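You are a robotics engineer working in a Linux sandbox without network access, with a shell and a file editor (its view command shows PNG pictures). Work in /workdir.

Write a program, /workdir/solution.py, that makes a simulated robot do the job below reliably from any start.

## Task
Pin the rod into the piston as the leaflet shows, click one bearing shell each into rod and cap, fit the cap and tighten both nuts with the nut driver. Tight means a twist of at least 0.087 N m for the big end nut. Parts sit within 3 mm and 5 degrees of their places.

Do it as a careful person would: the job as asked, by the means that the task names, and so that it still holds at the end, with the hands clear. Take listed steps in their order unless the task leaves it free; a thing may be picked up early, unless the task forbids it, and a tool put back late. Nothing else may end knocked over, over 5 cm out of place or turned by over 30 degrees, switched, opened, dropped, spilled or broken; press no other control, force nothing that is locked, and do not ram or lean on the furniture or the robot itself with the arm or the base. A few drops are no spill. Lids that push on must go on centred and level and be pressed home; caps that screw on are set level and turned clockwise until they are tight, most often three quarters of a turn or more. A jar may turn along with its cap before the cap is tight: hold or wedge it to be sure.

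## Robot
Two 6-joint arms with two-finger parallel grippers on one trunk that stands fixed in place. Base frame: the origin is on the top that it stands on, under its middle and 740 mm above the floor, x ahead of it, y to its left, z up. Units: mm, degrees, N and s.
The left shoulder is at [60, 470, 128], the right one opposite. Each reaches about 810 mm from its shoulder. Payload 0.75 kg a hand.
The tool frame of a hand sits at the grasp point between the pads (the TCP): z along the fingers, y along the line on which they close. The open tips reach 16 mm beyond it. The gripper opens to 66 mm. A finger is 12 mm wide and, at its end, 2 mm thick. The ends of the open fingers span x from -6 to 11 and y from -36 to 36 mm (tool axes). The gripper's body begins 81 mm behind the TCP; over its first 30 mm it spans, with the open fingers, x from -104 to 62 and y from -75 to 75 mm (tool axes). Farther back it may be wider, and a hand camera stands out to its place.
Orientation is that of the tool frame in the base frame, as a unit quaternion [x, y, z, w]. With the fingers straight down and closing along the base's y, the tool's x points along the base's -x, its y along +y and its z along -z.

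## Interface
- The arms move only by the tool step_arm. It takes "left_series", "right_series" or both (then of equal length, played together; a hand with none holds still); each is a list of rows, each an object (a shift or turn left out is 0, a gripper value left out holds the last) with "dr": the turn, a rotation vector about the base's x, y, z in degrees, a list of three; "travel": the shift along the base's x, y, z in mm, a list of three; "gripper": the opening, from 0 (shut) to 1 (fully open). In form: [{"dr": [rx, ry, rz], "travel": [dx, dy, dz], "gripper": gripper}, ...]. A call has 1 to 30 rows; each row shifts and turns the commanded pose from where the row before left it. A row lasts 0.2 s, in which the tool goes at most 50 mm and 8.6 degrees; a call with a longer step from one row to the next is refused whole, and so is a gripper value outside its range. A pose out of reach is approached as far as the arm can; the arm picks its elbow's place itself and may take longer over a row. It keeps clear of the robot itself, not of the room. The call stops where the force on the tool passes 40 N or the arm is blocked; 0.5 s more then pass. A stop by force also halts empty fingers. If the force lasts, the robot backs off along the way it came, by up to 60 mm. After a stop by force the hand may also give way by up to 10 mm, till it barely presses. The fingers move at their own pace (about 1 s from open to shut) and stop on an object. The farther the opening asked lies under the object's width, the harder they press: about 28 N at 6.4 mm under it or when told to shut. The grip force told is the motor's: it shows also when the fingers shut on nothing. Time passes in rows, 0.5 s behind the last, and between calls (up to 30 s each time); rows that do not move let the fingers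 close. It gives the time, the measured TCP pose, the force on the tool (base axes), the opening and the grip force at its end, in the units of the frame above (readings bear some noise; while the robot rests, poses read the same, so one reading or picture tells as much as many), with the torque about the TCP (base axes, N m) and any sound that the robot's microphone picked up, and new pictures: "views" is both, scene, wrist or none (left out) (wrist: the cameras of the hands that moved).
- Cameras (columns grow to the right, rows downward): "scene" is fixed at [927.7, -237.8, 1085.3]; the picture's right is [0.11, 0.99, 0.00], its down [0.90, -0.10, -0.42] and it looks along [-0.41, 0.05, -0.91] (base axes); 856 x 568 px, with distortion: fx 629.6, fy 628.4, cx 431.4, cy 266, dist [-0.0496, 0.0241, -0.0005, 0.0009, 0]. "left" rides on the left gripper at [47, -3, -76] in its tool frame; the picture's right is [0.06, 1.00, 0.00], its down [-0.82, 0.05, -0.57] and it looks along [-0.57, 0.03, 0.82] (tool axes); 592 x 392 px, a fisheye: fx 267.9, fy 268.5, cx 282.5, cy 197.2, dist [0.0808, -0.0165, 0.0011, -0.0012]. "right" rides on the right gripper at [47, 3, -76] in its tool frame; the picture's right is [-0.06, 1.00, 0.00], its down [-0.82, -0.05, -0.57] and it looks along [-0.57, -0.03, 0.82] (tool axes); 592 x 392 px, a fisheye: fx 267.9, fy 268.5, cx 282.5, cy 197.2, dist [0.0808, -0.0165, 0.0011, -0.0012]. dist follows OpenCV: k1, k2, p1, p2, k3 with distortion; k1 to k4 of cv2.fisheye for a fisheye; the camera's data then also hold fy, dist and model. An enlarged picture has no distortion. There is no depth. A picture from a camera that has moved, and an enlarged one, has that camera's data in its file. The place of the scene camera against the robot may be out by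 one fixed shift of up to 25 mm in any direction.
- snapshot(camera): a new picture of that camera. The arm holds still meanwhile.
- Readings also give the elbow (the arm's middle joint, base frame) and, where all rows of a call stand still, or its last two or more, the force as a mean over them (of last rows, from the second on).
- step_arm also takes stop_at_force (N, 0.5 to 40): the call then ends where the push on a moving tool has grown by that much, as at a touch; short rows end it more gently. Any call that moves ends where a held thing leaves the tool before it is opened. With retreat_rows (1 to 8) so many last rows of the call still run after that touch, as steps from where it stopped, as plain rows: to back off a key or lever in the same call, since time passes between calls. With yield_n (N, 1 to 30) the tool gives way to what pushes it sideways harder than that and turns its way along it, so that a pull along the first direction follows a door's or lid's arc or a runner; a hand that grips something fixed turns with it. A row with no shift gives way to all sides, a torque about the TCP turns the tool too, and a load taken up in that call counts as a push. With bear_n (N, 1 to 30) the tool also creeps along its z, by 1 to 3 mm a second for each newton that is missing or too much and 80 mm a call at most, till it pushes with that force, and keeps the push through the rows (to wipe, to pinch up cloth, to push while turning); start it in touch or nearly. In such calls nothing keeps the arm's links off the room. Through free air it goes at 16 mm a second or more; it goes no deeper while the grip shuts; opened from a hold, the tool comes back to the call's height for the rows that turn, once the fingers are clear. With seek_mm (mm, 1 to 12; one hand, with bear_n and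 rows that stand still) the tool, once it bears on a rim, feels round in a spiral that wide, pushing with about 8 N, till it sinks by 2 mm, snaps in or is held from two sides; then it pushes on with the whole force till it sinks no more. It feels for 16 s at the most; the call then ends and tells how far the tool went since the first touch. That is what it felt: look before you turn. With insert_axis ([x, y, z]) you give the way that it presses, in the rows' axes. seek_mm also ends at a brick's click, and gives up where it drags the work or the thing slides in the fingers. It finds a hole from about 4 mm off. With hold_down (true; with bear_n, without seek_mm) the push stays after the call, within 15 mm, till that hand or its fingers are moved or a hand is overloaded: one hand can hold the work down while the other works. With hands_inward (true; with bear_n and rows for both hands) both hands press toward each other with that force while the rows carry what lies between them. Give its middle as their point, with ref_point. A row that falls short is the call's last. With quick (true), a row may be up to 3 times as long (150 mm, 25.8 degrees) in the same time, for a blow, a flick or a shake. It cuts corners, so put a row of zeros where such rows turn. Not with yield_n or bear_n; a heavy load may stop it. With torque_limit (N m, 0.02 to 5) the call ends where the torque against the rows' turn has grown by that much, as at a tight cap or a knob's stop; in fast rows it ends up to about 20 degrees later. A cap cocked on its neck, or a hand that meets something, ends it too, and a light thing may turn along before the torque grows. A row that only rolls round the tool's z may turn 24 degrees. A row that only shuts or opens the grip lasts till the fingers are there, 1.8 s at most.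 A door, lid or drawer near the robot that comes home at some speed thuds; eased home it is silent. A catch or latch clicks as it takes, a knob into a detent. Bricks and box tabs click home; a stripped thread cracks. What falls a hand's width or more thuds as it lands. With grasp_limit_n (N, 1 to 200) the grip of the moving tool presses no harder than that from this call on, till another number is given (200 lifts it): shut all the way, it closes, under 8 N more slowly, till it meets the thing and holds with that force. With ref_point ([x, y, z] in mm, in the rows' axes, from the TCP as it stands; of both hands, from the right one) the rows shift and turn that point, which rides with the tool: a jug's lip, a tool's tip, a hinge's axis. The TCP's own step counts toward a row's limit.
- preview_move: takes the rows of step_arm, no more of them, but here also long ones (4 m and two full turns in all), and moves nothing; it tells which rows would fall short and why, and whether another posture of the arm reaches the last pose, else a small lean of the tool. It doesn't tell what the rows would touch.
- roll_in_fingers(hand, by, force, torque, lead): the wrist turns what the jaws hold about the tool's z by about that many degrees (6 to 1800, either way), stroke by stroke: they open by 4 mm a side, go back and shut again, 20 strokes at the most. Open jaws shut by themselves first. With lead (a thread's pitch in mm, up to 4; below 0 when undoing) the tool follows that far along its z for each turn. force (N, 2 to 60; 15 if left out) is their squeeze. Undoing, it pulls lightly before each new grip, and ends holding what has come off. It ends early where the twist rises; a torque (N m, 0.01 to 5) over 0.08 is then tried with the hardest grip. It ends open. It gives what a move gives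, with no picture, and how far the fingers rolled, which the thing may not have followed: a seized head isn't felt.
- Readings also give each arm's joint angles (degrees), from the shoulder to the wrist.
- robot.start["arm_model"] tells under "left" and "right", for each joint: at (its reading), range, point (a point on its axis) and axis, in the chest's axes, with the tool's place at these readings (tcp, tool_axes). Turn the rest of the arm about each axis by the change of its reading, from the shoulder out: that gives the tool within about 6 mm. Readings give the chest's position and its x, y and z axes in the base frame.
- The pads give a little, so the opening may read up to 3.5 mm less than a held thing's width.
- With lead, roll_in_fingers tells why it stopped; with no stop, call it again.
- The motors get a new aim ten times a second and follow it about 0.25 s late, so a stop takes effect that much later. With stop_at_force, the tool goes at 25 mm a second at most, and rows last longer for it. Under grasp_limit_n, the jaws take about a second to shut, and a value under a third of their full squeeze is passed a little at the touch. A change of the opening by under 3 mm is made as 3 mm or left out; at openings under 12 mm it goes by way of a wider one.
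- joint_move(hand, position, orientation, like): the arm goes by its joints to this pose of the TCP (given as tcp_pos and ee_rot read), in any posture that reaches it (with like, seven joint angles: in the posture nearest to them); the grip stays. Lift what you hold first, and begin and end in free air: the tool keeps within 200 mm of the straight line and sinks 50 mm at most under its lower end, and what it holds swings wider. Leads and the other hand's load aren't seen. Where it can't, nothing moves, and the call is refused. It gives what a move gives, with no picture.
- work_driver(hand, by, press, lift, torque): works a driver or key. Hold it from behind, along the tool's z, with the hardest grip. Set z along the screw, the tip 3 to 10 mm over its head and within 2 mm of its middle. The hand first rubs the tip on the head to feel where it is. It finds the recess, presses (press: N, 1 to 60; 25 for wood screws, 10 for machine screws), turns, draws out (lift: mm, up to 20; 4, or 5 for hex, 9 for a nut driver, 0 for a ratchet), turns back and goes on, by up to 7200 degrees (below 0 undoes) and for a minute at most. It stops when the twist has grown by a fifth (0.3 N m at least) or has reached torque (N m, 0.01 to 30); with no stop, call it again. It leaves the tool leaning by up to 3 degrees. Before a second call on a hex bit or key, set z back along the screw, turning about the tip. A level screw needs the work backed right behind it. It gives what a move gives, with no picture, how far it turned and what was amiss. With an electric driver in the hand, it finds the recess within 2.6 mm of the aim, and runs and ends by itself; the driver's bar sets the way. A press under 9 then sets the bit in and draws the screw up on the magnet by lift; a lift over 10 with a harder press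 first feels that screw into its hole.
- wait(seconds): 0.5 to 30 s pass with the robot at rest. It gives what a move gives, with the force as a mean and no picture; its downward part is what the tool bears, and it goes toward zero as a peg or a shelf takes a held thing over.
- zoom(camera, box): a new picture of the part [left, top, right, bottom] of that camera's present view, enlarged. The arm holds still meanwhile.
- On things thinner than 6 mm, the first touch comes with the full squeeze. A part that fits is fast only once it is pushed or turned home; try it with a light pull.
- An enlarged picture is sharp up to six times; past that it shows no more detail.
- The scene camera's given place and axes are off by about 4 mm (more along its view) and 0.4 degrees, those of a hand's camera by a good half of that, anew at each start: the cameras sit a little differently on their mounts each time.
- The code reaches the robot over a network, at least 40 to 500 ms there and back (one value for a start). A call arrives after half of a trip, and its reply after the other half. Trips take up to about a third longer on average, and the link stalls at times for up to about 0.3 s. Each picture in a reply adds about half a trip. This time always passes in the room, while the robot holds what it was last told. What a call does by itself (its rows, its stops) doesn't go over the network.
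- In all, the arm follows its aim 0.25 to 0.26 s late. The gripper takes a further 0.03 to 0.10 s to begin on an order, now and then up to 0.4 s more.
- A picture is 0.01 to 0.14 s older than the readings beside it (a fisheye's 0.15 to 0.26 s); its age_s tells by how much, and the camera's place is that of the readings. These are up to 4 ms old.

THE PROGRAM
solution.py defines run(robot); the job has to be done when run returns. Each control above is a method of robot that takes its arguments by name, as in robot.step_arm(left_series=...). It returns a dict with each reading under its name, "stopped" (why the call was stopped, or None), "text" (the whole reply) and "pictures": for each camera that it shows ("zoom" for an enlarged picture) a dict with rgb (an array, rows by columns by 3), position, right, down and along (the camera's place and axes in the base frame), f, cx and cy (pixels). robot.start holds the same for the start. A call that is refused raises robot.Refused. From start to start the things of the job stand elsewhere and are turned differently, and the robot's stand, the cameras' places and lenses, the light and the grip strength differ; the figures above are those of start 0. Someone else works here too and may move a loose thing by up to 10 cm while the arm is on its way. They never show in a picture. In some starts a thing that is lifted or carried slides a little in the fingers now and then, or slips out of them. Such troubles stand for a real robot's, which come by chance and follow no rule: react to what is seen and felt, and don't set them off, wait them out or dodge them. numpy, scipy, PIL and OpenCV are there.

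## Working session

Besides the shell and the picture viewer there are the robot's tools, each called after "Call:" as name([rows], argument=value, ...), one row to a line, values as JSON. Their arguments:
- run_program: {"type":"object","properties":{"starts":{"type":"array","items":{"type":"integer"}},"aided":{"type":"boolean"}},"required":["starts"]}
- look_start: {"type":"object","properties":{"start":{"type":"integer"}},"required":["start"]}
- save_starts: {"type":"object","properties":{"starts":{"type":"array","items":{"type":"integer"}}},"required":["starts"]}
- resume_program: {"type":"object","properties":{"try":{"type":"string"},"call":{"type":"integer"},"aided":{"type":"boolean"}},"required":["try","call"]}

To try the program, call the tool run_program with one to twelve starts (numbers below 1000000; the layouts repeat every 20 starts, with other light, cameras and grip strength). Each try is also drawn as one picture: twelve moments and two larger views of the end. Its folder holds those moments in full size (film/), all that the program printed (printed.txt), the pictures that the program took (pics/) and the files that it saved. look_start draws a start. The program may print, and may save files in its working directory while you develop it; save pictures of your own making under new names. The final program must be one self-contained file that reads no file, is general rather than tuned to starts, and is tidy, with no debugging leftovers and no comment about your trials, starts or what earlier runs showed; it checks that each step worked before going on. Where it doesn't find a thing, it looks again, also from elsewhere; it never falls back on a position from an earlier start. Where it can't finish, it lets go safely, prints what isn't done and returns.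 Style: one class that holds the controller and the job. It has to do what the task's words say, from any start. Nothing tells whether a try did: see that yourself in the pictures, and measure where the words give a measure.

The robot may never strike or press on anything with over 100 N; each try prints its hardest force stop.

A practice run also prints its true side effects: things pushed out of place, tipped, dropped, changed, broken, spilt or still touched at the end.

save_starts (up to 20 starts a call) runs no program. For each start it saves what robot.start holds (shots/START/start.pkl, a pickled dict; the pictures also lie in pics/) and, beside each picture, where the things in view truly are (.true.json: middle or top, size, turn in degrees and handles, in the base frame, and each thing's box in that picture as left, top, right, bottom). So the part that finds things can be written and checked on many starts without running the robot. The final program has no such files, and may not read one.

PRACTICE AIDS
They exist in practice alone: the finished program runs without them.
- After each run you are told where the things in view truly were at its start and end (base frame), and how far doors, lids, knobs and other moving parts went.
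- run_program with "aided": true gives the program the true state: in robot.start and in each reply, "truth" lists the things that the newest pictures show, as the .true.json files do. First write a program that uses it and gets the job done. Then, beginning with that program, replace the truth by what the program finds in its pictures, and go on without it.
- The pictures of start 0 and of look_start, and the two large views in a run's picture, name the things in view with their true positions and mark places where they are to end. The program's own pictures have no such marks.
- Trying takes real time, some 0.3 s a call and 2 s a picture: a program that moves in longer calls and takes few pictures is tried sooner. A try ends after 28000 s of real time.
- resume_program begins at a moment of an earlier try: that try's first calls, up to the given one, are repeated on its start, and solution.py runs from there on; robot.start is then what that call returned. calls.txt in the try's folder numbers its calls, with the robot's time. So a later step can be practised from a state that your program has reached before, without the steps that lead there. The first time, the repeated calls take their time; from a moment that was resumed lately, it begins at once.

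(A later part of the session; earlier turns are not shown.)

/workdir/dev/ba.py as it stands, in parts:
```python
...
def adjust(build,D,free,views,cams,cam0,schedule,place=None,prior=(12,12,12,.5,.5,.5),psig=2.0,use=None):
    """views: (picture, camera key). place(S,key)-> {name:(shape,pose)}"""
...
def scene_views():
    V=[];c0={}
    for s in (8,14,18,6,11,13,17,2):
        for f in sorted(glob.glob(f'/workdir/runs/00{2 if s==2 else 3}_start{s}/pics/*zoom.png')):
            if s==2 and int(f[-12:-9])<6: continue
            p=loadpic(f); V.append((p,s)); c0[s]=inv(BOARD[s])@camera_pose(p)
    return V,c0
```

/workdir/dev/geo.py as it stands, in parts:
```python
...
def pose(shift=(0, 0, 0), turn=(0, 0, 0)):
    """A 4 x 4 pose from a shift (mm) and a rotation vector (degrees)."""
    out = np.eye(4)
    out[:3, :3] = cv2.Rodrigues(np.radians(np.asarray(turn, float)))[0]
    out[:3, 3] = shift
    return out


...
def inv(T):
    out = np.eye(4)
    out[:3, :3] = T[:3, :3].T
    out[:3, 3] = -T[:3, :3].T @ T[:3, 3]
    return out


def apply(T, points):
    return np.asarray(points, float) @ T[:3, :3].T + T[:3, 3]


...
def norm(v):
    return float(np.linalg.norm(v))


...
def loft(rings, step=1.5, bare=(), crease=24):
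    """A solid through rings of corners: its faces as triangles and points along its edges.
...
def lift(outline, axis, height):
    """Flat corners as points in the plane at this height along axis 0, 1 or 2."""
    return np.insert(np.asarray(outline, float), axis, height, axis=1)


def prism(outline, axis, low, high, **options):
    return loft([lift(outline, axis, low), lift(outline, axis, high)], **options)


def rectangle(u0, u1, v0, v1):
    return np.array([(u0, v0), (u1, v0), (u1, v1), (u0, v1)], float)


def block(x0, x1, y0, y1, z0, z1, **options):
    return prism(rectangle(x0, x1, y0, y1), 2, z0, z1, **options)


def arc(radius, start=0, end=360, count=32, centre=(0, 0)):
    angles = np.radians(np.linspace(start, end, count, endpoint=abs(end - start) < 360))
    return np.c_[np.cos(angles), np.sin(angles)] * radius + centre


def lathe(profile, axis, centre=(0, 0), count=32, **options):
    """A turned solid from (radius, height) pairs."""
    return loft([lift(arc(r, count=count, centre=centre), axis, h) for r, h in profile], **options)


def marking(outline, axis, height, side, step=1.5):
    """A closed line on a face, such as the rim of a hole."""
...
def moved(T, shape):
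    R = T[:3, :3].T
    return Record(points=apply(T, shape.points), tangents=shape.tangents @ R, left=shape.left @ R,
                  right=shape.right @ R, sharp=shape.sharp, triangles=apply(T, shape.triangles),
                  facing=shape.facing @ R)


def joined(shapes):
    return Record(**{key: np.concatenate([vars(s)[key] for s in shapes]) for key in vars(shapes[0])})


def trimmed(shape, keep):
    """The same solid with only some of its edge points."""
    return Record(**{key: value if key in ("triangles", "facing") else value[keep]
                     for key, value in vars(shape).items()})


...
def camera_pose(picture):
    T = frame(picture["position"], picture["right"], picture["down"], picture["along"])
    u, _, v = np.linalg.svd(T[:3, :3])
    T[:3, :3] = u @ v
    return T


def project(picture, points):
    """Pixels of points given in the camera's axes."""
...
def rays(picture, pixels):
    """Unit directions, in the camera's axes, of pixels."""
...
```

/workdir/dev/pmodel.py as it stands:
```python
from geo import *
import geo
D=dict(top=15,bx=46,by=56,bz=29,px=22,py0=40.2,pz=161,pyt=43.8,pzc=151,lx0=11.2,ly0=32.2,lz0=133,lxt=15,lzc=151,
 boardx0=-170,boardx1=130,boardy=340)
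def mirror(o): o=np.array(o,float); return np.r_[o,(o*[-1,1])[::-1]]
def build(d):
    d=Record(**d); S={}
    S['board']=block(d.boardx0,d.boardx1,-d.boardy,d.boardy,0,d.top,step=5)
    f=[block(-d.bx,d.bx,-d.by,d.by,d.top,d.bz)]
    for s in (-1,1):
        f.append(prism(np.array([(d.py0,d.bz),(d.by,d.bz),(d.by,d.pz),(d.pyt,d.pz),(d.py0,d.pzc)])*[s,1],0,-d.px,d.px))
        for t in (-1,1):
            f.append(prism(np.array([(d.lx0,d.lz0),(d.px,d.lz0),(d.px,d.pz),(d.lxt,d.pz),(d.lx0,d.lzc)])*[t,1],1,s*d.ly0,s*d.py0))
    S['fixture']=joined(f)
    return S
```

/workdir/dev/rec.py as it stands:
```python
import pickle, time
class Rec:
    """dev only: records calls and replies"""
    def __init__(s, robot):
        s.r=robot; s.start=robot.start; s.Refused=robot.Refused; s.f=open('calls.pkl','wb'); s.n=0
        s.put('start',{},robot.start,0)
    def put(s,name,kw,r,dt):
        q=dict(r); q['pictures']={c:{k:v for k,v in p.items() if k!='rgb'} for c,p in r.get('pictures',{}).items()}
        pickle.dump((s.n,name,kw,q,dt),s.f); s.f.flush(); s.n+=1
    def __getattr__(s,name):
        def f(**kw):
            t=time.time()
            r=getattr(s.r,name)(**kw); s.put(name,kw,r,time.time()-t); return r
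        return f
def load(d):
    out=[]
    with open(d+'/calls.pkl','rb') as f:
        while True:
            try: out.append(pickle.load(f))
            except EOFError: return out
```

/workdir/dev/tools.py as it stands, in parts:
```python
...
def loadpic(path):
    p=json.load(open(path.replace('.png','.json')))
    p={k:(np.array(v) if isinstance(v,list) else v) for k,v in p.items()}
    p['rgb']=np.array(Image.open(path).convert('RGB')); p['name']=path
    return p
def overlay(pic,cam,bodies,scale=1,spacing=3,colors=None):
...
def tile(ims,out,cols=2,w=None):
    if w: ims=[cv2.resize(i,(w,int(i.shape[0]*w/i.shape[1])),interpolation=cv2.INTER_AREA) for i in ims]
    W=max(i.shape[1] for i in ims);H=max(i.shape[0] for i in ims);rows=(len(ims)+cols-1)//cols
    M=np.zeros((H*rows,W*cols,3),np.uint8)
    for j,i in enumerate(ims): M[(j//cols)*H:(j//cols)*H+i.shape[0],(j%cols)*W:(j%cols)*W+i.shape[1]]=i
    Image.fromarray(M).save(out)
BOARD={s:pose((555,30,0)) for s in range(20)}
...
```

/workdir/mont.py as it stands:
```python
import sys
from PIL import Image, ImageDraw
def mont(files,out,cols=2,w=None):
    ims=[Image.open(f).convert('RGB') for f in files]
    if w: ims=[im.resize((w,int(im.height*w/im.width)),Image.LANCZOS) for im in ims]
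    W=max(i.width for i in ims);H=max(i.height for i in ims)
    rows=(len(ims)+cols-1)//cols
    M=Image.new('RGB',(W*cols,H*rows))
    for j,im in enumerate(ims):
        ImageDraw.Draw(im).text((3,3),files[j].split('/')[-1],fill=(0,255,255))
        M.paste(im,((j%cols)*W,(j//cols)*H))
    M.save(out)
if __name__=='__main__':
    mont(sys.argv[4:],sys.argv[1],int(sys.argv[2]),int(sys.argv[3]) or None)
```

```bash
cd /workdir/dev; cat > tri1.py <<'E'
from ba import *
import pmodel
V,c0=scene_views(); cams=pickle.load(open('cams1.pkl','rb'))
for k in cams: cams[k][2,3]+=2.7
D=dict(pmodel.D); D.update(bx=46.2,by=56.26,bz=28.9,px=22.1,py0=40.4,pz=161.5,pyt=44.1,pzc=153.4,lz0=133.3,lzc=153.4)
D=adjust(pmodel.build,D,'bx by bz px py0 pz pyt pzc lx0 ly0 lz0 lxt lzc'.split(),V,cams,c0,[(4,1),(4,.7)])
pickle.dump(cams,open('cams1b.pkl','wb'))
def pic(s,n): return loadpic(f'/workdir/runs/00{2 if s==2 else 3}_start{s}/pics/{n:03d}_zoom.png')
def ray(s,n,u): return cams[s][:3,3], cams[s][:3,:3]@rays(pic(s,n),u)[0]
def on(s,n,us,ax,val,o=(0,0,0)):
    out=[]
    for u in us:
        c,d=ray(s,n,u); out.append(tuple(float(v) for v in (c+d*((val+o[ax]-c[ax])/d[ax])-o).round(1)))
    return out
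def tri(*a,o=(0,0,0)):
    A=0;b=0
    for s,n,u in a:
        c,d=ray(s,n,u); M=np.eye(3)-np.outer(d,d); A=A+M; b=b+M@c
    return (np.linalg.solve(A,b)-o).round(1)
o=np.array([-70,-160,0])
print('rod face x=10',on(11,3,[(240,204),(267,270),(323,229),(307,149),(400,237),(497,158),(540,45),(350,178)],0,10,o))
print('stud top',on(11,4,[(306,323),(553,122)],0,0,o), 'stud base',on(11,4,[(340,420),(581,222)],0,0,o))
print('stand',tri((11,3,(304,309)),(2,7,(217,312)),o=o),tri((11,3,(357,268)),(2,7,(273,320)),o=o),tri((11,3,(718,372)),(2,7,(541,520)),o=o),tri((11,3,(653,337)),(2,7,(497,477)),o=o),tri((11,3,(458,451)),(2,7,(312,391)),o=o),tri((11,3,(576,347)),(2,7,(454,421)),o=o),tri((11,3,(628,33)),(2,7,(597,388)),o=o))
print('shank x=7',on(11,3,[(398,240),(472,410),(411,238),(483,403),(490,165),(533,357),(477,172),(521,362)],0,7,o))
o=np.array([-70,160,0])
print('cap top z=48',on(14,5,[(373,51),(412,53),(458,88),(367,133),(321,97),(328,73),(382,87),(646,294),(659,245),(710,284),(705,313),(658,334),(617,334),(568,292)],2,48,o))
print('cap face x=10',on(14,5,[(313,210),(367,254),(377,282),(529,410),(545,403),(607,452),(513,350)],0,10,o))
print('plate z=15',on(14,5,[(287,266),(576,504),(716,424)],2,15,o),'z=19',on(14,5,[(287,250),(574,487),(716,408)],2,19,o))
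o=np.array([20,280,0])
print('holder',tri((14,6,(347,379)),(2,9,(258,378)),o=o),tri((14,6,(475,500)),(2,9,(446,420)),o=o), 'hole',on(14,6,[(437,395),(518,405)],2,45,o),'handle top',on(2,9,[(434,252),(466,207),(521,216),(552,273),(520,320),(462,312)],2,113,o),on(14,6,[(412,345),(426,185),(576,190),(549,380)],0,0,o))
print('peg',on(14,6,[(81,318)],2,15),on(14,6,[(81,304)],0,on(14,6,[(81,318)],2,15)[0][0]))
o=np.array([60,-150,0])
print('pin V z=15',on(8,7,[(405,462),(457,447),(613,398),(662,383)],2,15,o)); x=on(8,7,[(405,462)],2,15,o)[0][0]; print(on(8,7,[(393,363),(373,338)],0,x,o))
o=np.array([60,-270,0])
print('shell V z=15',on(8,8,[(526,471),(606,450)],2,15,o)); x=on(8,8,[(526,471)],2,15,o)[0][0]; print(on(8,8,[(513,333),(492,308),(374,316),(369,262)],0,x,o),on(8,8,[(341,146),(458,259),(436,359)],0,10.5,o))
print('piston',tri((8,1,(347,246)),(17,1,(521,293))) , on(17,1,[(453,464),(456,377),(488,328),(521,293),(543,287),(550,345),(501,363),(473,395),(528,330)],0,28),on(17,1,[(408,303),(450,252),(474,250),(386,351)],0,11))
print(tri((8,1,(296,186)),(17,1,(402,360))),tri((8,1,(391,229)),(17,1,(408,303))),tri((8,1,(384,437)),(6,1,(466,378))),tri((6,1,(345,55)),(2,6,(318,208))),tri((6,1,(527,339)),(2,6,(461,409))),tri((6,1,(438,61)),(2,6,(385,207))))
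E
python3 tri1.py
```

```text
inliers {'board': 0.61, 'fixture': 0.93}
bx=46.23 by=56.29 bz=29.00 px=22.10 py0=40.40 pz=161.79 pyt=44.15 pzc=153.66? lx0=11.23 ly0=32.13 lz0=133.57 lxt=15.04 lzc=153.64
rod face x=10 [(10.0, -39.8, 152.6), (10.0, -39.6, 131.9), (10.0, -26.8, 130.4), (10.0, -24.4, 152.4), (10.0, -13.0, 112.5), (10.0, 11.1, 111.4), (10.0, 26.7, 130.4), (10.0, -18.5, 137.1)]
stud top [(0.0, -31.7, 182.9), (0.0, 30.3, 183.3)] stud base [(0.0, -32.3, 153.0), (0.0, 30.0, 152.7)]
stand [ 21.3 -40.1 130.5] [ 20.4 -28.1 128.9] [20.  39.4 14.4] [19.8 26.9 41.8] [ 10.1 -16.3  43.2] [ 9.8 15.4 42.3] [ 20.3  39.3 129.5]
shank x=7 [(7.0, -12.0, 107.7), (7.0, -9.1, 46.2), (7.0, -9.4, 105.5), (7.0, -6.4, 45.5), (7.0, 10.9, 106.7), (7.0, 7.1, 45.9), (7.0, 7.8, 107.8), (7.0, 4.3, 47.4)]
cap top z=48 [(-5.6, -38.6, 48.0), (-10.7, -34.4, 48.0), (-10.8, -23.1, 48.0), (9.3, -23.0, 48.0), (9.5, -34.4, 48.0), (4.4, -38.5, 48.0), (-0.6, -30.5, 48.0), (-0.7, 31.7, 48.0), (-10.5, 24.5, 48.0), (-10.6, 35.8, 48.0), (-5.1, 40.2, 48.0), (4.3, 39.5, 48.0), (9.5, 35.8, 48.0), (9.1, 24.4, 48.0)]
cap face x=10 [(10.0, -33.9, 24.5), (10.0, -20.2, 24.6), (10.0, -17.3, 20.7), (10.0, 19.4, 20.3), (10.0, 22.7, 24.3), (10.0, 36.8, 24.7), (10.0, 14.7, 29.4)]
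plate z=15 [(15.2, -33.8, 15.0), (14.3, 35.4, 15.0), (-16.8, 35.1, 15.0)] z=19 [(15.7, -33.4, 19.0), (15.1, 35.4, 19.0), (-16.1, 35.3, 19.0)]
holder [ 20.2 -18.7  45.1] [20.2 21.4 45.2] hole [(6.8, -4.0, 45.0), (-5.9, 8.2, 45.0)] handle top [(0.4, -10.5, 113.0), (-10.2, -5.3, 113.0), (-10.8, 5.8, 113.0), (-0.6, 13.2, 113.0), (10.4, 8.0, 113.0), (11.3, -3.6, 113.0)] [(0.0, -19.2, 42.7), (0.0, -19.9, 90.9), (0.0, 21.0, 122.5), (0.0, 20.6, 67.7)]
peg [(60.3, 191.3, 15.0)] [(60.3, 191.1, 19.5)]
pin V z=15 [(20.3, 15.8, 15.0), (12.4, 16.1, 15.0), (-11.9, 15.8, 15.0), (-19.7, 15.8, 15.0)]
[(20.3, 14.6, 30.4), (20.3, 7.8, 31.2)]
shell V z=15 [(6.3, 28.2, 15.0), (-5.6, 28.5, 15.0)]
[(6.3, 28.3, 36.9), (6.3, 20.8, 37.6), (6.3, -30.3, 15.1), (6.3, -30.0, 24.1)] [(10.5, -24.4, 46.2), (10.5, 20.7, 46.4), (10.5, 7.3, 25.1)]
piston [30.4  4.2 69. ] [(28.0, -16.4, 27.5), (28.0, -14.4, 55.8), (28.0, -2.6, 60.1), (28.0, 9.4, 59.5), (28.0, 17.5, 53.2), (28.0, 19.8, 30.6), (28.0, 1.7, 43.5), (28.0, -8.6, 43.3), (28.0, 11.8, 44.3)] [(11.0, -7.8, 61.8), (11.0, 7.5, 63.3), (11.0, 16.0, 55.3), (11.0, -16.1, 54.1)]
[ 23.3 -25.6  69. ] [11.  -8.  62.2] [29.1 18.  30.3] [-21.4 -27.5  74.9] [15.2 27.9 25.8] [-28.2  -8.4  65.1]
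```

```bash
cd /workdir/dev; cat > pmodel.py <<'E'
from geo import *
D=dict(top=15,bx=46.23,by=56.29,bz=29,px=22.1,py0=40.4,pz=161.79,pyt=44.15,pzc=153.66,lx0=11.23,ly0=32.13,lz0=133.57,lxt=15.04,lzc=153.64,
 boardx0=-170,boardx1=130,boardy=340,bev=1.0,
 stx=20,sty0=27.5,sty1=39.7,stz=130.3,stb=43,spx=10.5,spy=16,
 rz=152.5,rw=39,rt=10,rh=22,ry1=26.7,ry2=12,rz2=40.5,rR=23.5,sy=31,sr=3,sh=30.3,sc=0.9,sth=14,kt=7,kw0=11.8,kw1=8,kz1=107,er=15,ez=121,et=10,
 cz=48,cw=39,ct=10,cc=4.6,cb=23.5,cy1=21.5,cy2=17,cback=29,cR=23.5,chr=3.3,plx=16,ply=34.5,plz=19,
 hb=20,hz=45,hr=8.5,dz0=53,dz1=113,daf=14,dc=5,dtop=10.5,dsr=4,
 pr=9,pl=28,pc=1.5,pcr=7.6,pb=5.5,pinz=35,vx0=12,vx1=20,vy=16,vy1=7.8,vz=31,vz0=23,
 sR=23.5,sri=21.5,sw=10.5,shz=46.6,wx=6,wy=29,wy1=21,wz=37.5,wz0=17,
 ox0=11,ox1=28,oy=17,oyt=7.7,oz=62,oz1=54,oz0=29.5,obr=10,obi=9.2,obz=44,oR=36,ori=32.5,otop=67,oskx=22,
 pegx=60,pegy0=160,pegy1=191,labx0=100,labx1=120,laby=80)
def mirror(o): o=np.array(o,float); return np.r_[o,(o*[-1,1])[::-1]]
def at(x,y,z=0): return pose((x,y,z))
def build(d):
    d=Record(**d); S={}
    r=lambda e:rectangle(d.boardx0+e,d.boardx1-e,-d.boardy+e,d.boardy-e)
    S['board']=loft([lift(r(0),2,0),lift(r(0),2,d.top-d.bev)],step=5,bare=(0,))
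    f=[block(-d.bx,d.bx,-d.by,d.by,d.top,d.bz)]
    for s in (-1,1):
        f.append(prism(np.array([(d.py0,d.bz),(d.by,d.bz),(d.by,d.pz),(d.pyt,d.pz),(d.py0,d.pzc)])*[s,1],0,-d.px,d.px))
        for t in (-1,1):
            f.append(prism(np.array([(d.lx0,d.lz0),(d.px,d.lz0),(d.px,d.pz),(d.lxt,d.pz),(d.lx0,d.lzc)])*[t,1],1,s*d.ly0,s*d.py0))
    S['fixture']=joined(f)
    S['stand']=moved(at(-70,-160),joined([block(-d.stx,d.stx,s*d.sty0,s*d.sty1,d.top,d.stz) for s in (-1,1)]+[block(-d.stx,d.stx,-d.sty0,d.sty0,d.top,d.stb),marking(rectangle(-d.spx,d.spx,-d.spy,d.spy),2,d.stb,1)]))
    big=np.r_[[(d.ry2,-d.rz2),(d.ry1,-d.rh),(d.rw,-d.rh),(d.rw,0)],arc(d.rR,0,-180,25),[(-d.rw,0),(-d.rw,-d.rh),(-d.ry1,-d.rh),(-d.ry2,-d.rz2)]]
    rod=[prism(big,0,-d.rt,d.rt),prism(mirror([(d.kw0,-d.rz2),(d.kw1,-d.kz1)]),0,-d.kt,d.kt),lathe([(d.er,-d.et),(d.er,d.et)],0,(0,-d.ez))]
    rod+=[lathe([(d.sr,0),(d.sr,d.sh-d.sc),(d.sr-d.sc,d.sh)],2,(0,s*d.sy),16) for s in (-1,1)]
    S['rod']=moved(at(-70,-160,d.rz),joined(rod))
    yi=d.cy1
    a=np.degrees(np.arcsin(d.cb/d.cR)) if d.cb<d.cR else 0
    mid=np.r_[[(d.cy2,-d.cback),(d.cy1,-d.cb),(d.cR+.01,-d.cb)],arc(d.cR,0,-180,25),[(-d.cR-.01,-d.cb),(-d.cy1,-d.cb),(-d.cy2,-d.cback)]]
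    m=prism(mid,0,-d.ct,d.ct); cap=[trimmed(m,(np.abs(m.points[:,1])<d.cR-0.3)|(m.points[:,2]>-3))]
    for s in (-1,1):
        b=prism(np.array(mirror([(d.ct,d.cR),(d.ct,d.cw-d.cc),(d.ct-d.cc,d.cw)]))*[1,s],2,-d.cb,0)
        cap+=[trimmed(b,np.abs(b.points[:,1])>d.cR+0.3),marking(arc(d.chr,count=16,centre=(0,s*d.sy)),2,0,1),marking(arc(d.chr,count=16,centre=(0,s*d.sy)),2,-d.cb,-1)]
    S['cap']=moved(at(-70,160,d.cz),joined(cap))
    S['plate']=moved(at(-70,160),block(-d.plx,d.plx,-d.ply,d.ply,d.top,d.plz))
    S['holder']=moved(at(20,280),joined([block(-d.hb,d.hb,-d.hb,d.hb,d.top,d.hz),marking(arc(d.hr),2,d.hz,1)]))
    hexa=lambda af,z: lift(arc(af/np.cos(np.pi/6),90,450,6),2,z)
    S['driver']=moved(at(20,280),joined([loft([hexa(d.daf,d.dz0),hexa(d.daf,d.dz1-d.dc),hexa(d.dtop,d.dz1)]),lathe([(d.dsr,d.hz),(d.dsr,d.dz0)],2)]))
    S['pin']=moved(at(60,-150,d.pinz),joined([lathe([(d.pcr,-d.pl),(d.pr,-d.pl+d.pc),(d.pr,d.pl-d.pc),(d.pcr,d.pl)],0,crease=50)]+[marking(arc(d.pb),0,s*d.pl,s) for s in (-1,1)]))
    V=lambda y,y1,z,z0: np.r_[[(y,d.top),(y,z),(y1,z),(0,z0),(-y1,z),(-y,z),(-y,d.top)]]
    S['pinv']=moved(at(60,-150),joined([prism(V(d.vy,d.vy1,d.vz,d.vz0),0,s*d.vx0,s*d.vx1) for s in (-1,1)]))
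    sh=prism(np.r_[arc(d.sR,0,-180,25),arc(d.sri,-180,0,25)],0,-d.sw,d.sw)
    S['shell']=joined([moved(at(x,-270,d.shz),sh) for x in (60,-40)])
    S['shellv']=joined([moved(at(x,-270),prism(V(d.wy,d.wy1,d.wz,d.wz0),0,-d.wx,d.wx)) for x in (60,-40)])
    p=[lathe([(d.oR,d.top),(d.oR,d.oz0)],2,count=48)]
    for s in (-1,1):
        p+=[prism(mirror([(d.oy,d.oz0),(d.oy,d.oz1),(d.oyt,d.oz)]),0,s*d.ox0,s*d.ox1),marking(arc(d.obr,centre=(0,d.obz)),0,s*d.ox1,s),marking(arc(d.obi,centre=(0,d.obz)),0,s*d.ox0,-s)]
        a=np.degrees(np.arcsin(d.oskx/d.oR))
        p.append(prism(np.r_[arc(d.oR,90-a,90+a,11),arc(d.ori,90+a,90-a,11)]*[1,s],2,d.oz0,d.otop))
    S['piston']=joined(p)
    return S
E
cat > ba2.py <<'E'
from ba import *
import pmodel
V,c0=scene_views(); cams=pickle.load(open('cams1b.pkl','rb'))
D=dict(pmodel.D)
free=[k for k in D if k not in 'top boardx0 boardx1 boardy pegx pegy0 pegy1 labx0 labx1 laby sth'.split()]
D=adjust(pmodel.build,D,free,V,cams,c0,[(14,3),(10,2),(6,1),(4,.7)])
pickle.dump((D,cams),open('fit2.pkl','wb'))
S=pmodel.build(D); B=[(s,np.eye(4)) for s in S.values()]
g=lambda s,n:overlay([v[0] for v in V if v[1]==s and v[0]['name'].endswith(f'{n:03d}_zoom.png')][0],cams[s],B,spacing=5)
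tile([g(17,1),g(11,3),g(14,5),g(14,6),g(8,7),g(11,8)],'/workdir/pics/m.png')
E
time python3 ba2.py
```

```text
inliers {'board': 0.89, 'cap': 0.88, 'driver': 0.55, 'fixture': 0.95, 'holder': 0.98, 'pin': 0.9, 'pinv': 0.92, 'piston': 0.85, 'plate': 0.79, 'rod': 0.91, 'shell': 0.79, 'shellv': 0.84, 'stand': 0.68}
bx=46.01 by=56.02 bz=28.96 px=22.00 py0=40.21 pz=161.05 pyt=43.96 pzc=153.04 lx0=11.18 ly0=31.98 lz0=132.98 lxt=14.97 lzc=152.94 bev=1.52 stx=20.76 sty0=27.12 sty1=39.66 stz=128.81 stb=42.66 spx=10.42 spy=15.78 rz=151.64 rw=39.02 rt=10.03 rh=21.71 ry1=26.33 ry2=12.06 rz2=40.09 rR=23.47 sy=31.00 sr=2.98 sh=30.00 sc=-0.06 kt=7.03 kw0=12.04 kw1=8.11 kz1=106.87? er=15.52? ez=120.33? et=10.08 cz=48.00 cw=39.03 ct=10.02 cc=4.10 cb=24.06 cy1=21.64 cy2=17.54 cback=28.98 cR=23.48 chr=3.46 plx=15.80 ply=34.92 plz=17.89 hb=20.01 hz=44.93 hr=8.65 dz0=54.06? dz1=113.06 daf=13.84 dc=4.56 dtop=10.96 dsr=4.00? pr=9.03 pl=28.02 pc=2.25 pcr=7.59 pb=5.43 pinz=34.54 vx0=11.97 vx1=20.03 vy=16.40 vy1=8.30 vz=30.91 vz0=22.96? sR=23.29 sri=22.08 sw=10.33 shz=46.53 wx=6.01 wy=29.29 wy1=21.15 wz=36.95 wz0=17.37? ox0=10.77 ox1=29.04 oy=16.09 oyt=8.02 oz=62.07 oz1=55.04 oz0=30.04 obr=10.16 obi=9.12 obz=45.97 oR=36.05 ori=31.75 otop=67.04 oskx=23.05
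real	0m27.252s
user	0m34.485s
sys	0m0.746s
```

View /workdir/pics/m.png

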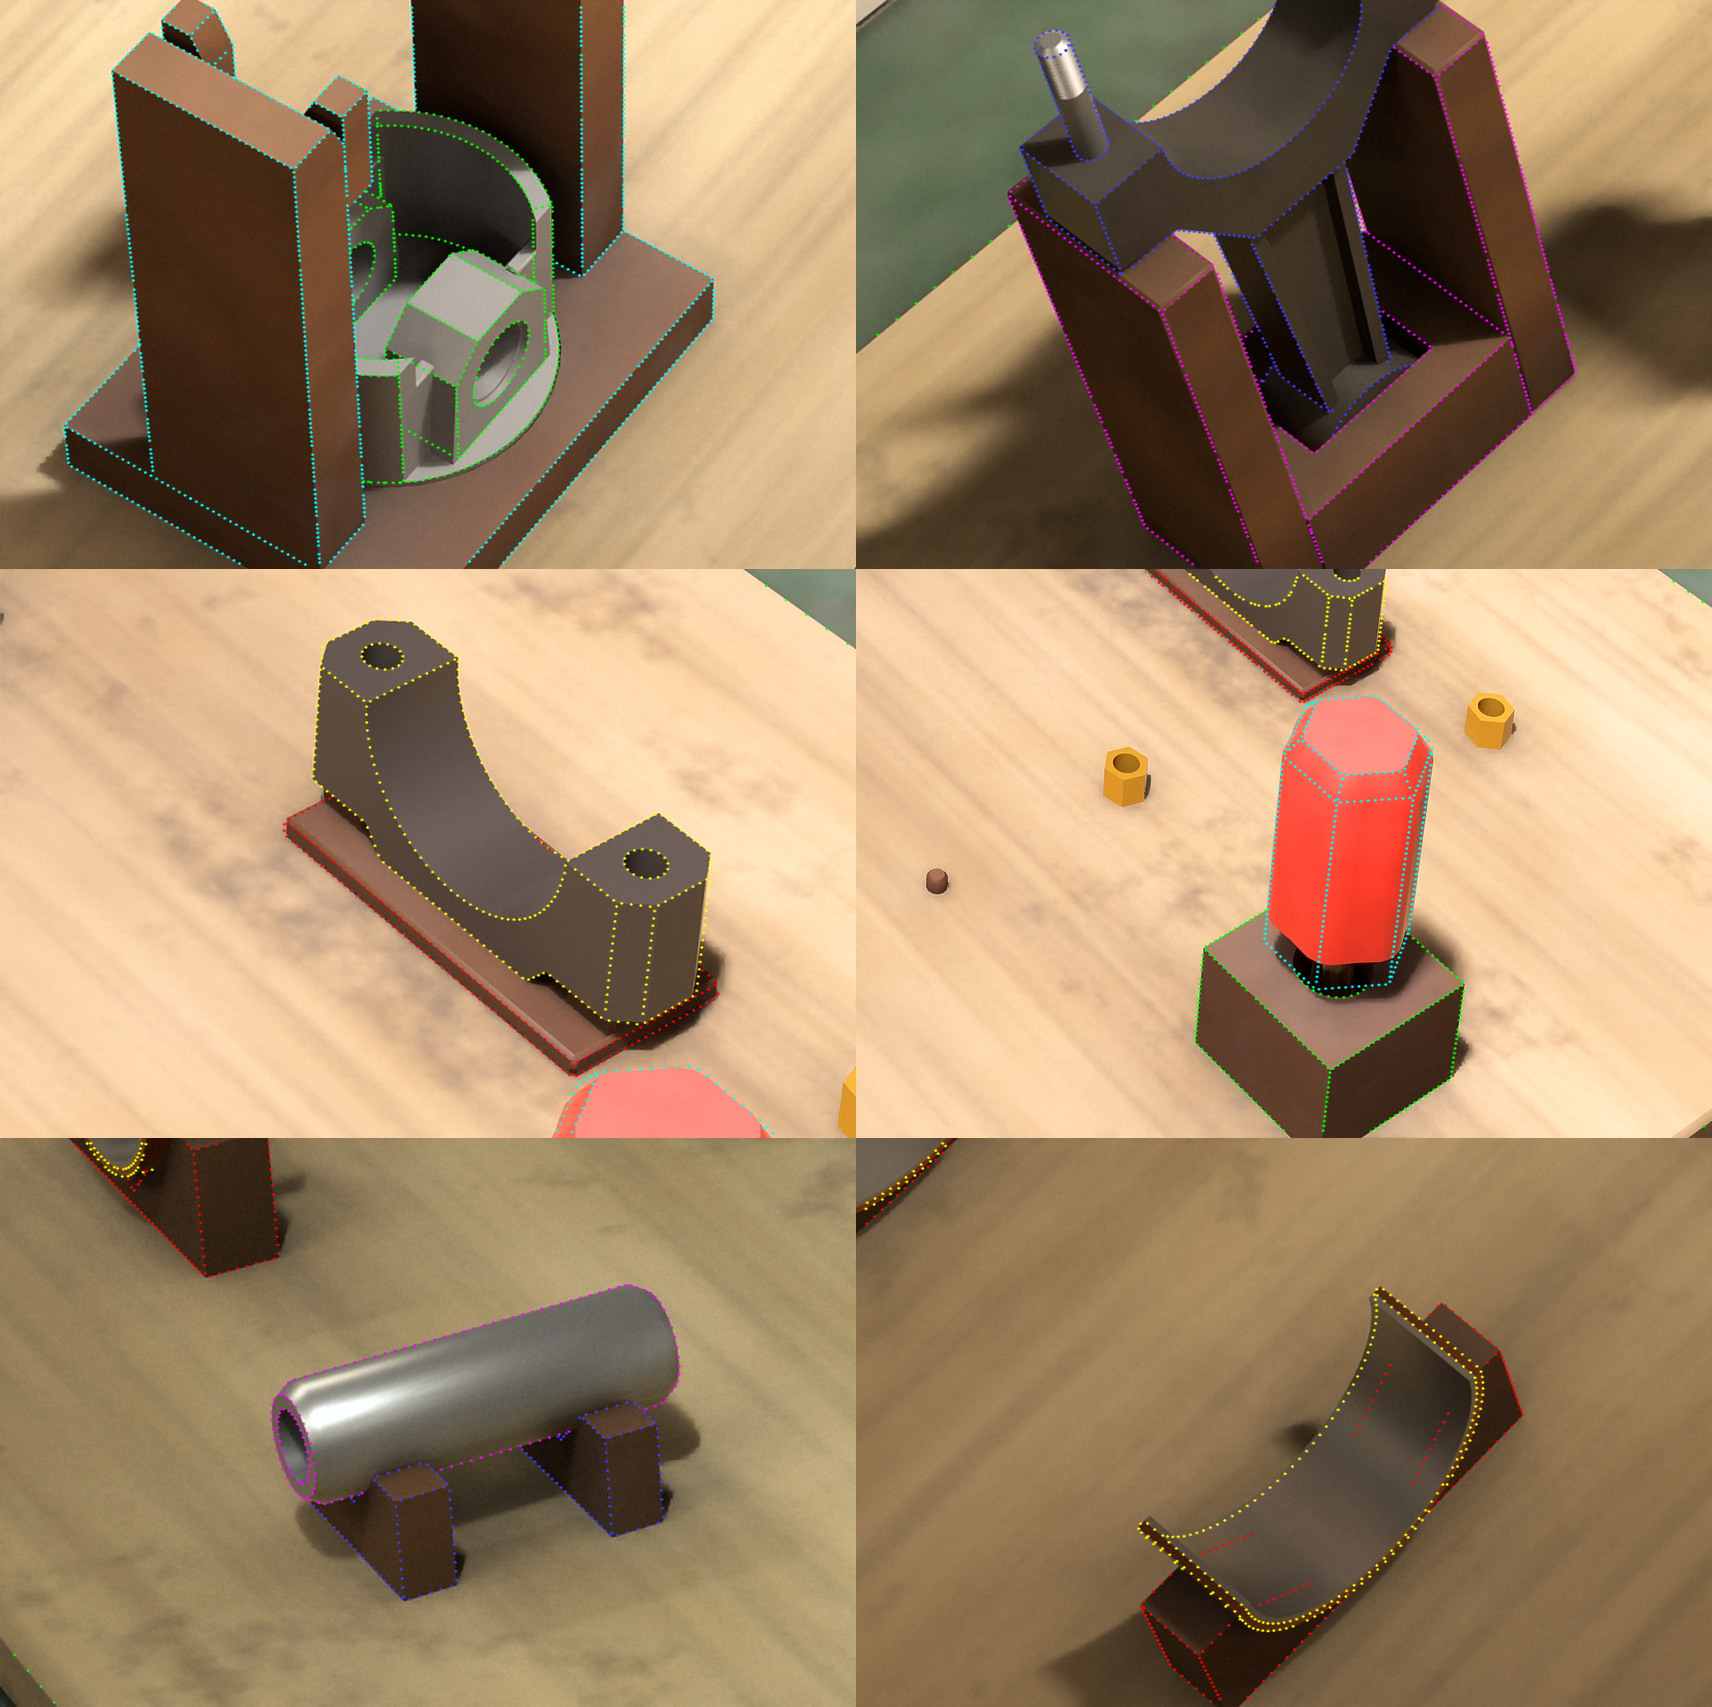

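```bash
cd /workdir
cat > solution.py <<'E'
import sys; sys.path.insert(0,'/workdir/dev')
import numpy as np
from scipy.spatial.transform import Rotation as Rot
from rec import Rec
from geo import *
def ori(tilt,az,roll=0):
    return Rot.from_euler('z',az,degrees=True)*Rot.from_euler('y',180-tilt,degrees=True)*Rot.from_euler('z',roll,degrees=True)
def run(robot):
    robot=Rec(robot)
    h='left'
    cmd=[np.array(robot.start[h+'_tcp_pos']),Rot.from_quat(robot.start[h+'_ee_rot'])]
    def go(p,R=None,pad=0,**kw):
        R=cmd[1] if R is None else R
        d=np.array(p,float)-cmd[0]; w=(R*cmd[1].inv()).as_rotvec(degrees=True)
        n=int(max(np.linalg.norm(d)/30,np.linalg.norm(w)/8))+1
        r=robot.step_arm(**{h+'_series':[{'travel':list(d/n),'dr':list(w/n)}]*n+[{}]*pad},**kw)
        cmd[0]=np.array(p,float); cmd[1]=R; return r
    sc=robot.start['pictures']['scene']
    def shoot(c,r):
        q=apply(inv(camera_pose(sc)),c); u=project(sc,q)[0]; s=r*sc['f']/q[2]
        robot.zoom(camera='scene',box=[int(b) for b in (max(0,u[0]-1.5*s),max(0,u[1]-s),min(855,u[0]+1.5*s),min(567,u[1]+s))])
    go([400,220,240]); go([450,230,90],ori(0,0))
    for g in (1,0.45,0.15,0):
        robot.step_arm(left_series=[{'gripper':g}]); robot.zoom(camera='left',box=[130,60,440,300])
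    robot.step_arm(left_series=[{'gripper':1}])
    for roll in (0,-50,-140):
        go([450,230,90],ori(0,0,roll),pad=2); shoot([450,230,210],150); shoot([450,230,115],50)
E
```

```text
(no output)
```

Call:
run_program(starts=[8,14])

```text
start 8: the program ran to its end; ended at 22 s after 20 calls; force stops 0; side effects: none; picture: runs/005_start8/film.png
truly, at the start (base frame, mm): forged piston rod middle [485.0, -130.0, 100.0], turned 90.0 degrees; wrist pin middle [615.0, -120.0, 35.0], turned 90.0 degrees; big end cap middle [485.0, 190.0, 34.0], turned 90.0 degrees; bearing shell middle [615.0, -240.0, 35.0], turned 90.0 degrees; bearing shell middle [515.0, -240.0, 35.0], turned 90.0 degrees; big end nut middle [493.0, 260.0, 20.0], turned -132.0 degrees; big end nut middle [458.0, 118.0, 20.0], turned -163.0 degrees; mailer leaflet middle [233.0, -860.0, 173.0], turned 90.0 degrees; piston leaflet middle [198.0, 94.0, 133.0], turned 94.0 degrees; piston parts board middle [535.0, 30.0, 81.0], turned 90.0 degrees; slipper piston middle [555.0, 30.0, 41.0], turned 90.0 degrees; cylinder head leaflet middle [27.0, -860.0, 173.0], turned 90.0 degrees; stubby nut driver middle [575.0, 310.0, 64.0], turned 90.0 degrees
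truly, at the end (base frame, mm): forged piston rod middle [485.0, -130.0, 100.0], turned 90.0 degrees; wrist pin middle [615.0, -120.0, 35.0], turned 90.0 degrees; big end cap middle [485.0, 190.0, 34.0], turned 90.0 degrees; bearing shell middle [615.0, -240.0, 35.0], turned 90.0 degrees; bearing shell middle [515.0, -240.0, 35.0], turned 90.0 degrees; big end nut middle [493.0, 260.0, 20.0], turned -132.0 degrees; big end nut middle [458.0, 118.0, 20.0], turned -163.0 degrees; stubby nut driver middle [575.0, 310.0, 64.0], turned 90.0 degrees; mailer leaflet middle [233.0, -860.0, 173.0], turned 90.0 degrees; slipper piston middle [555.0, 30.0, 41.0], turned 90.0 degrees; piston parts board middle [535.0, 30.0, 81.0], turned 90.0 degrees; piston leaflet middle [198.0, 94.0, 133.0], turned 94.0 degrees; cylinder head leaflet middle [27.0, -860.0, 173.0], turned 90.0 degrees

start 14: the program ran to its end; ended at 19 s after 20 calls; force stops 0; side effects: none; picture: runs/005_start14/film.png
truly, at the start (base frame, mm): forged piston rod middle [485.0, -130.0, 100.0], turned 90.0 degrees; wrist pin middle [615.0, -120.0, 35.0], turned 90.0 degrees; big end cap middle [485.0, 190.0, 34.0], turned 90.0 degrees; bearing shell middle [615.0, -240.0, 35.0], turned 90.0 degrees; bearing shell middle [515.0, -240.0, 35.0], turned 90.0 degrees; big end nut middle [470.0, 260.0, 20.0], turned -13.0 degrees; big end nut middle [558.0, 222.0, 20.0], turned 73.0 degrees; piston leaflet middle [229.0, 101.0, 133.0], turned 98.0 degrees; mailer leaflet middle [234.0, -860.0, 173.0], turned 90.0 degrees; stubby nut driver middle [575.0, 310.0, 64.0], turned 90.0 degrees; piston parts board middle [535.0, 30.0, 81.0], turned 90.0 degrees; slipper piston middle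 [555.0, 30.0, 41.0], turned 90.0 degrees; cylinder head leaflet middle [28.0, -860.0, 173.0], turned 90.0 degrees
truly, at the end (base frame, mm): forged piston rod middle [485.0, -130.0, 100.0], turned 90.0 degrees; wrist pin middle [615.0, -120.0, 35.0], turned 90.0 degrees; big end cap middle [485.0, 190.0, 34.0], turned 90.0 degrees; bearing shell middle [615.0, -240.0, 35.0], turned 90.0 degrees; bearing shell middle [515.0, -240.0, 35.0], turned 90.0 degrees; big end nut middle [470.0, 260.0, 20.0], turned -13.0 degrees; big end nut middle [558.0, 222.0, 20.0], turned 73.0 degrees; stubby nut driver middle [575.0, 310.0, 64.0], turned 90.0 degrees; mailer leaflet middle [234.0, -860.0, 173.0], turned 90.0 degrees; slipper piston middle [555.0, 30.0, 41.0], turned 90.0 degrees; piston parts board middle [535.0, 30.0, 81.0], turned 90.0 degrees; piston leaflet middle [229.0, 101.0, 133.0], turned 98.0 degrees; cylinder head leaflet middle [28.0, -860.0, 173.0], turned 90.0 degrees
```

```bash
cd /workdir; f=(runs/005_start8/pics/*zoom.png); python3 mont.py pics/m.png 2 0 ${f[@]:4:6};  python3 mont.py pics/m2.png 3 0 ${f[@]:0:3}; echo ${f[@]##*/}
```

```text
004_zoom.png 007_zoom.png 009_zoom.png 011_zoom.png 015_zoom.png 016_zoom.png 018_zoom.png 019_zoom.png 022_zoom.png 023_zoom.png
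```

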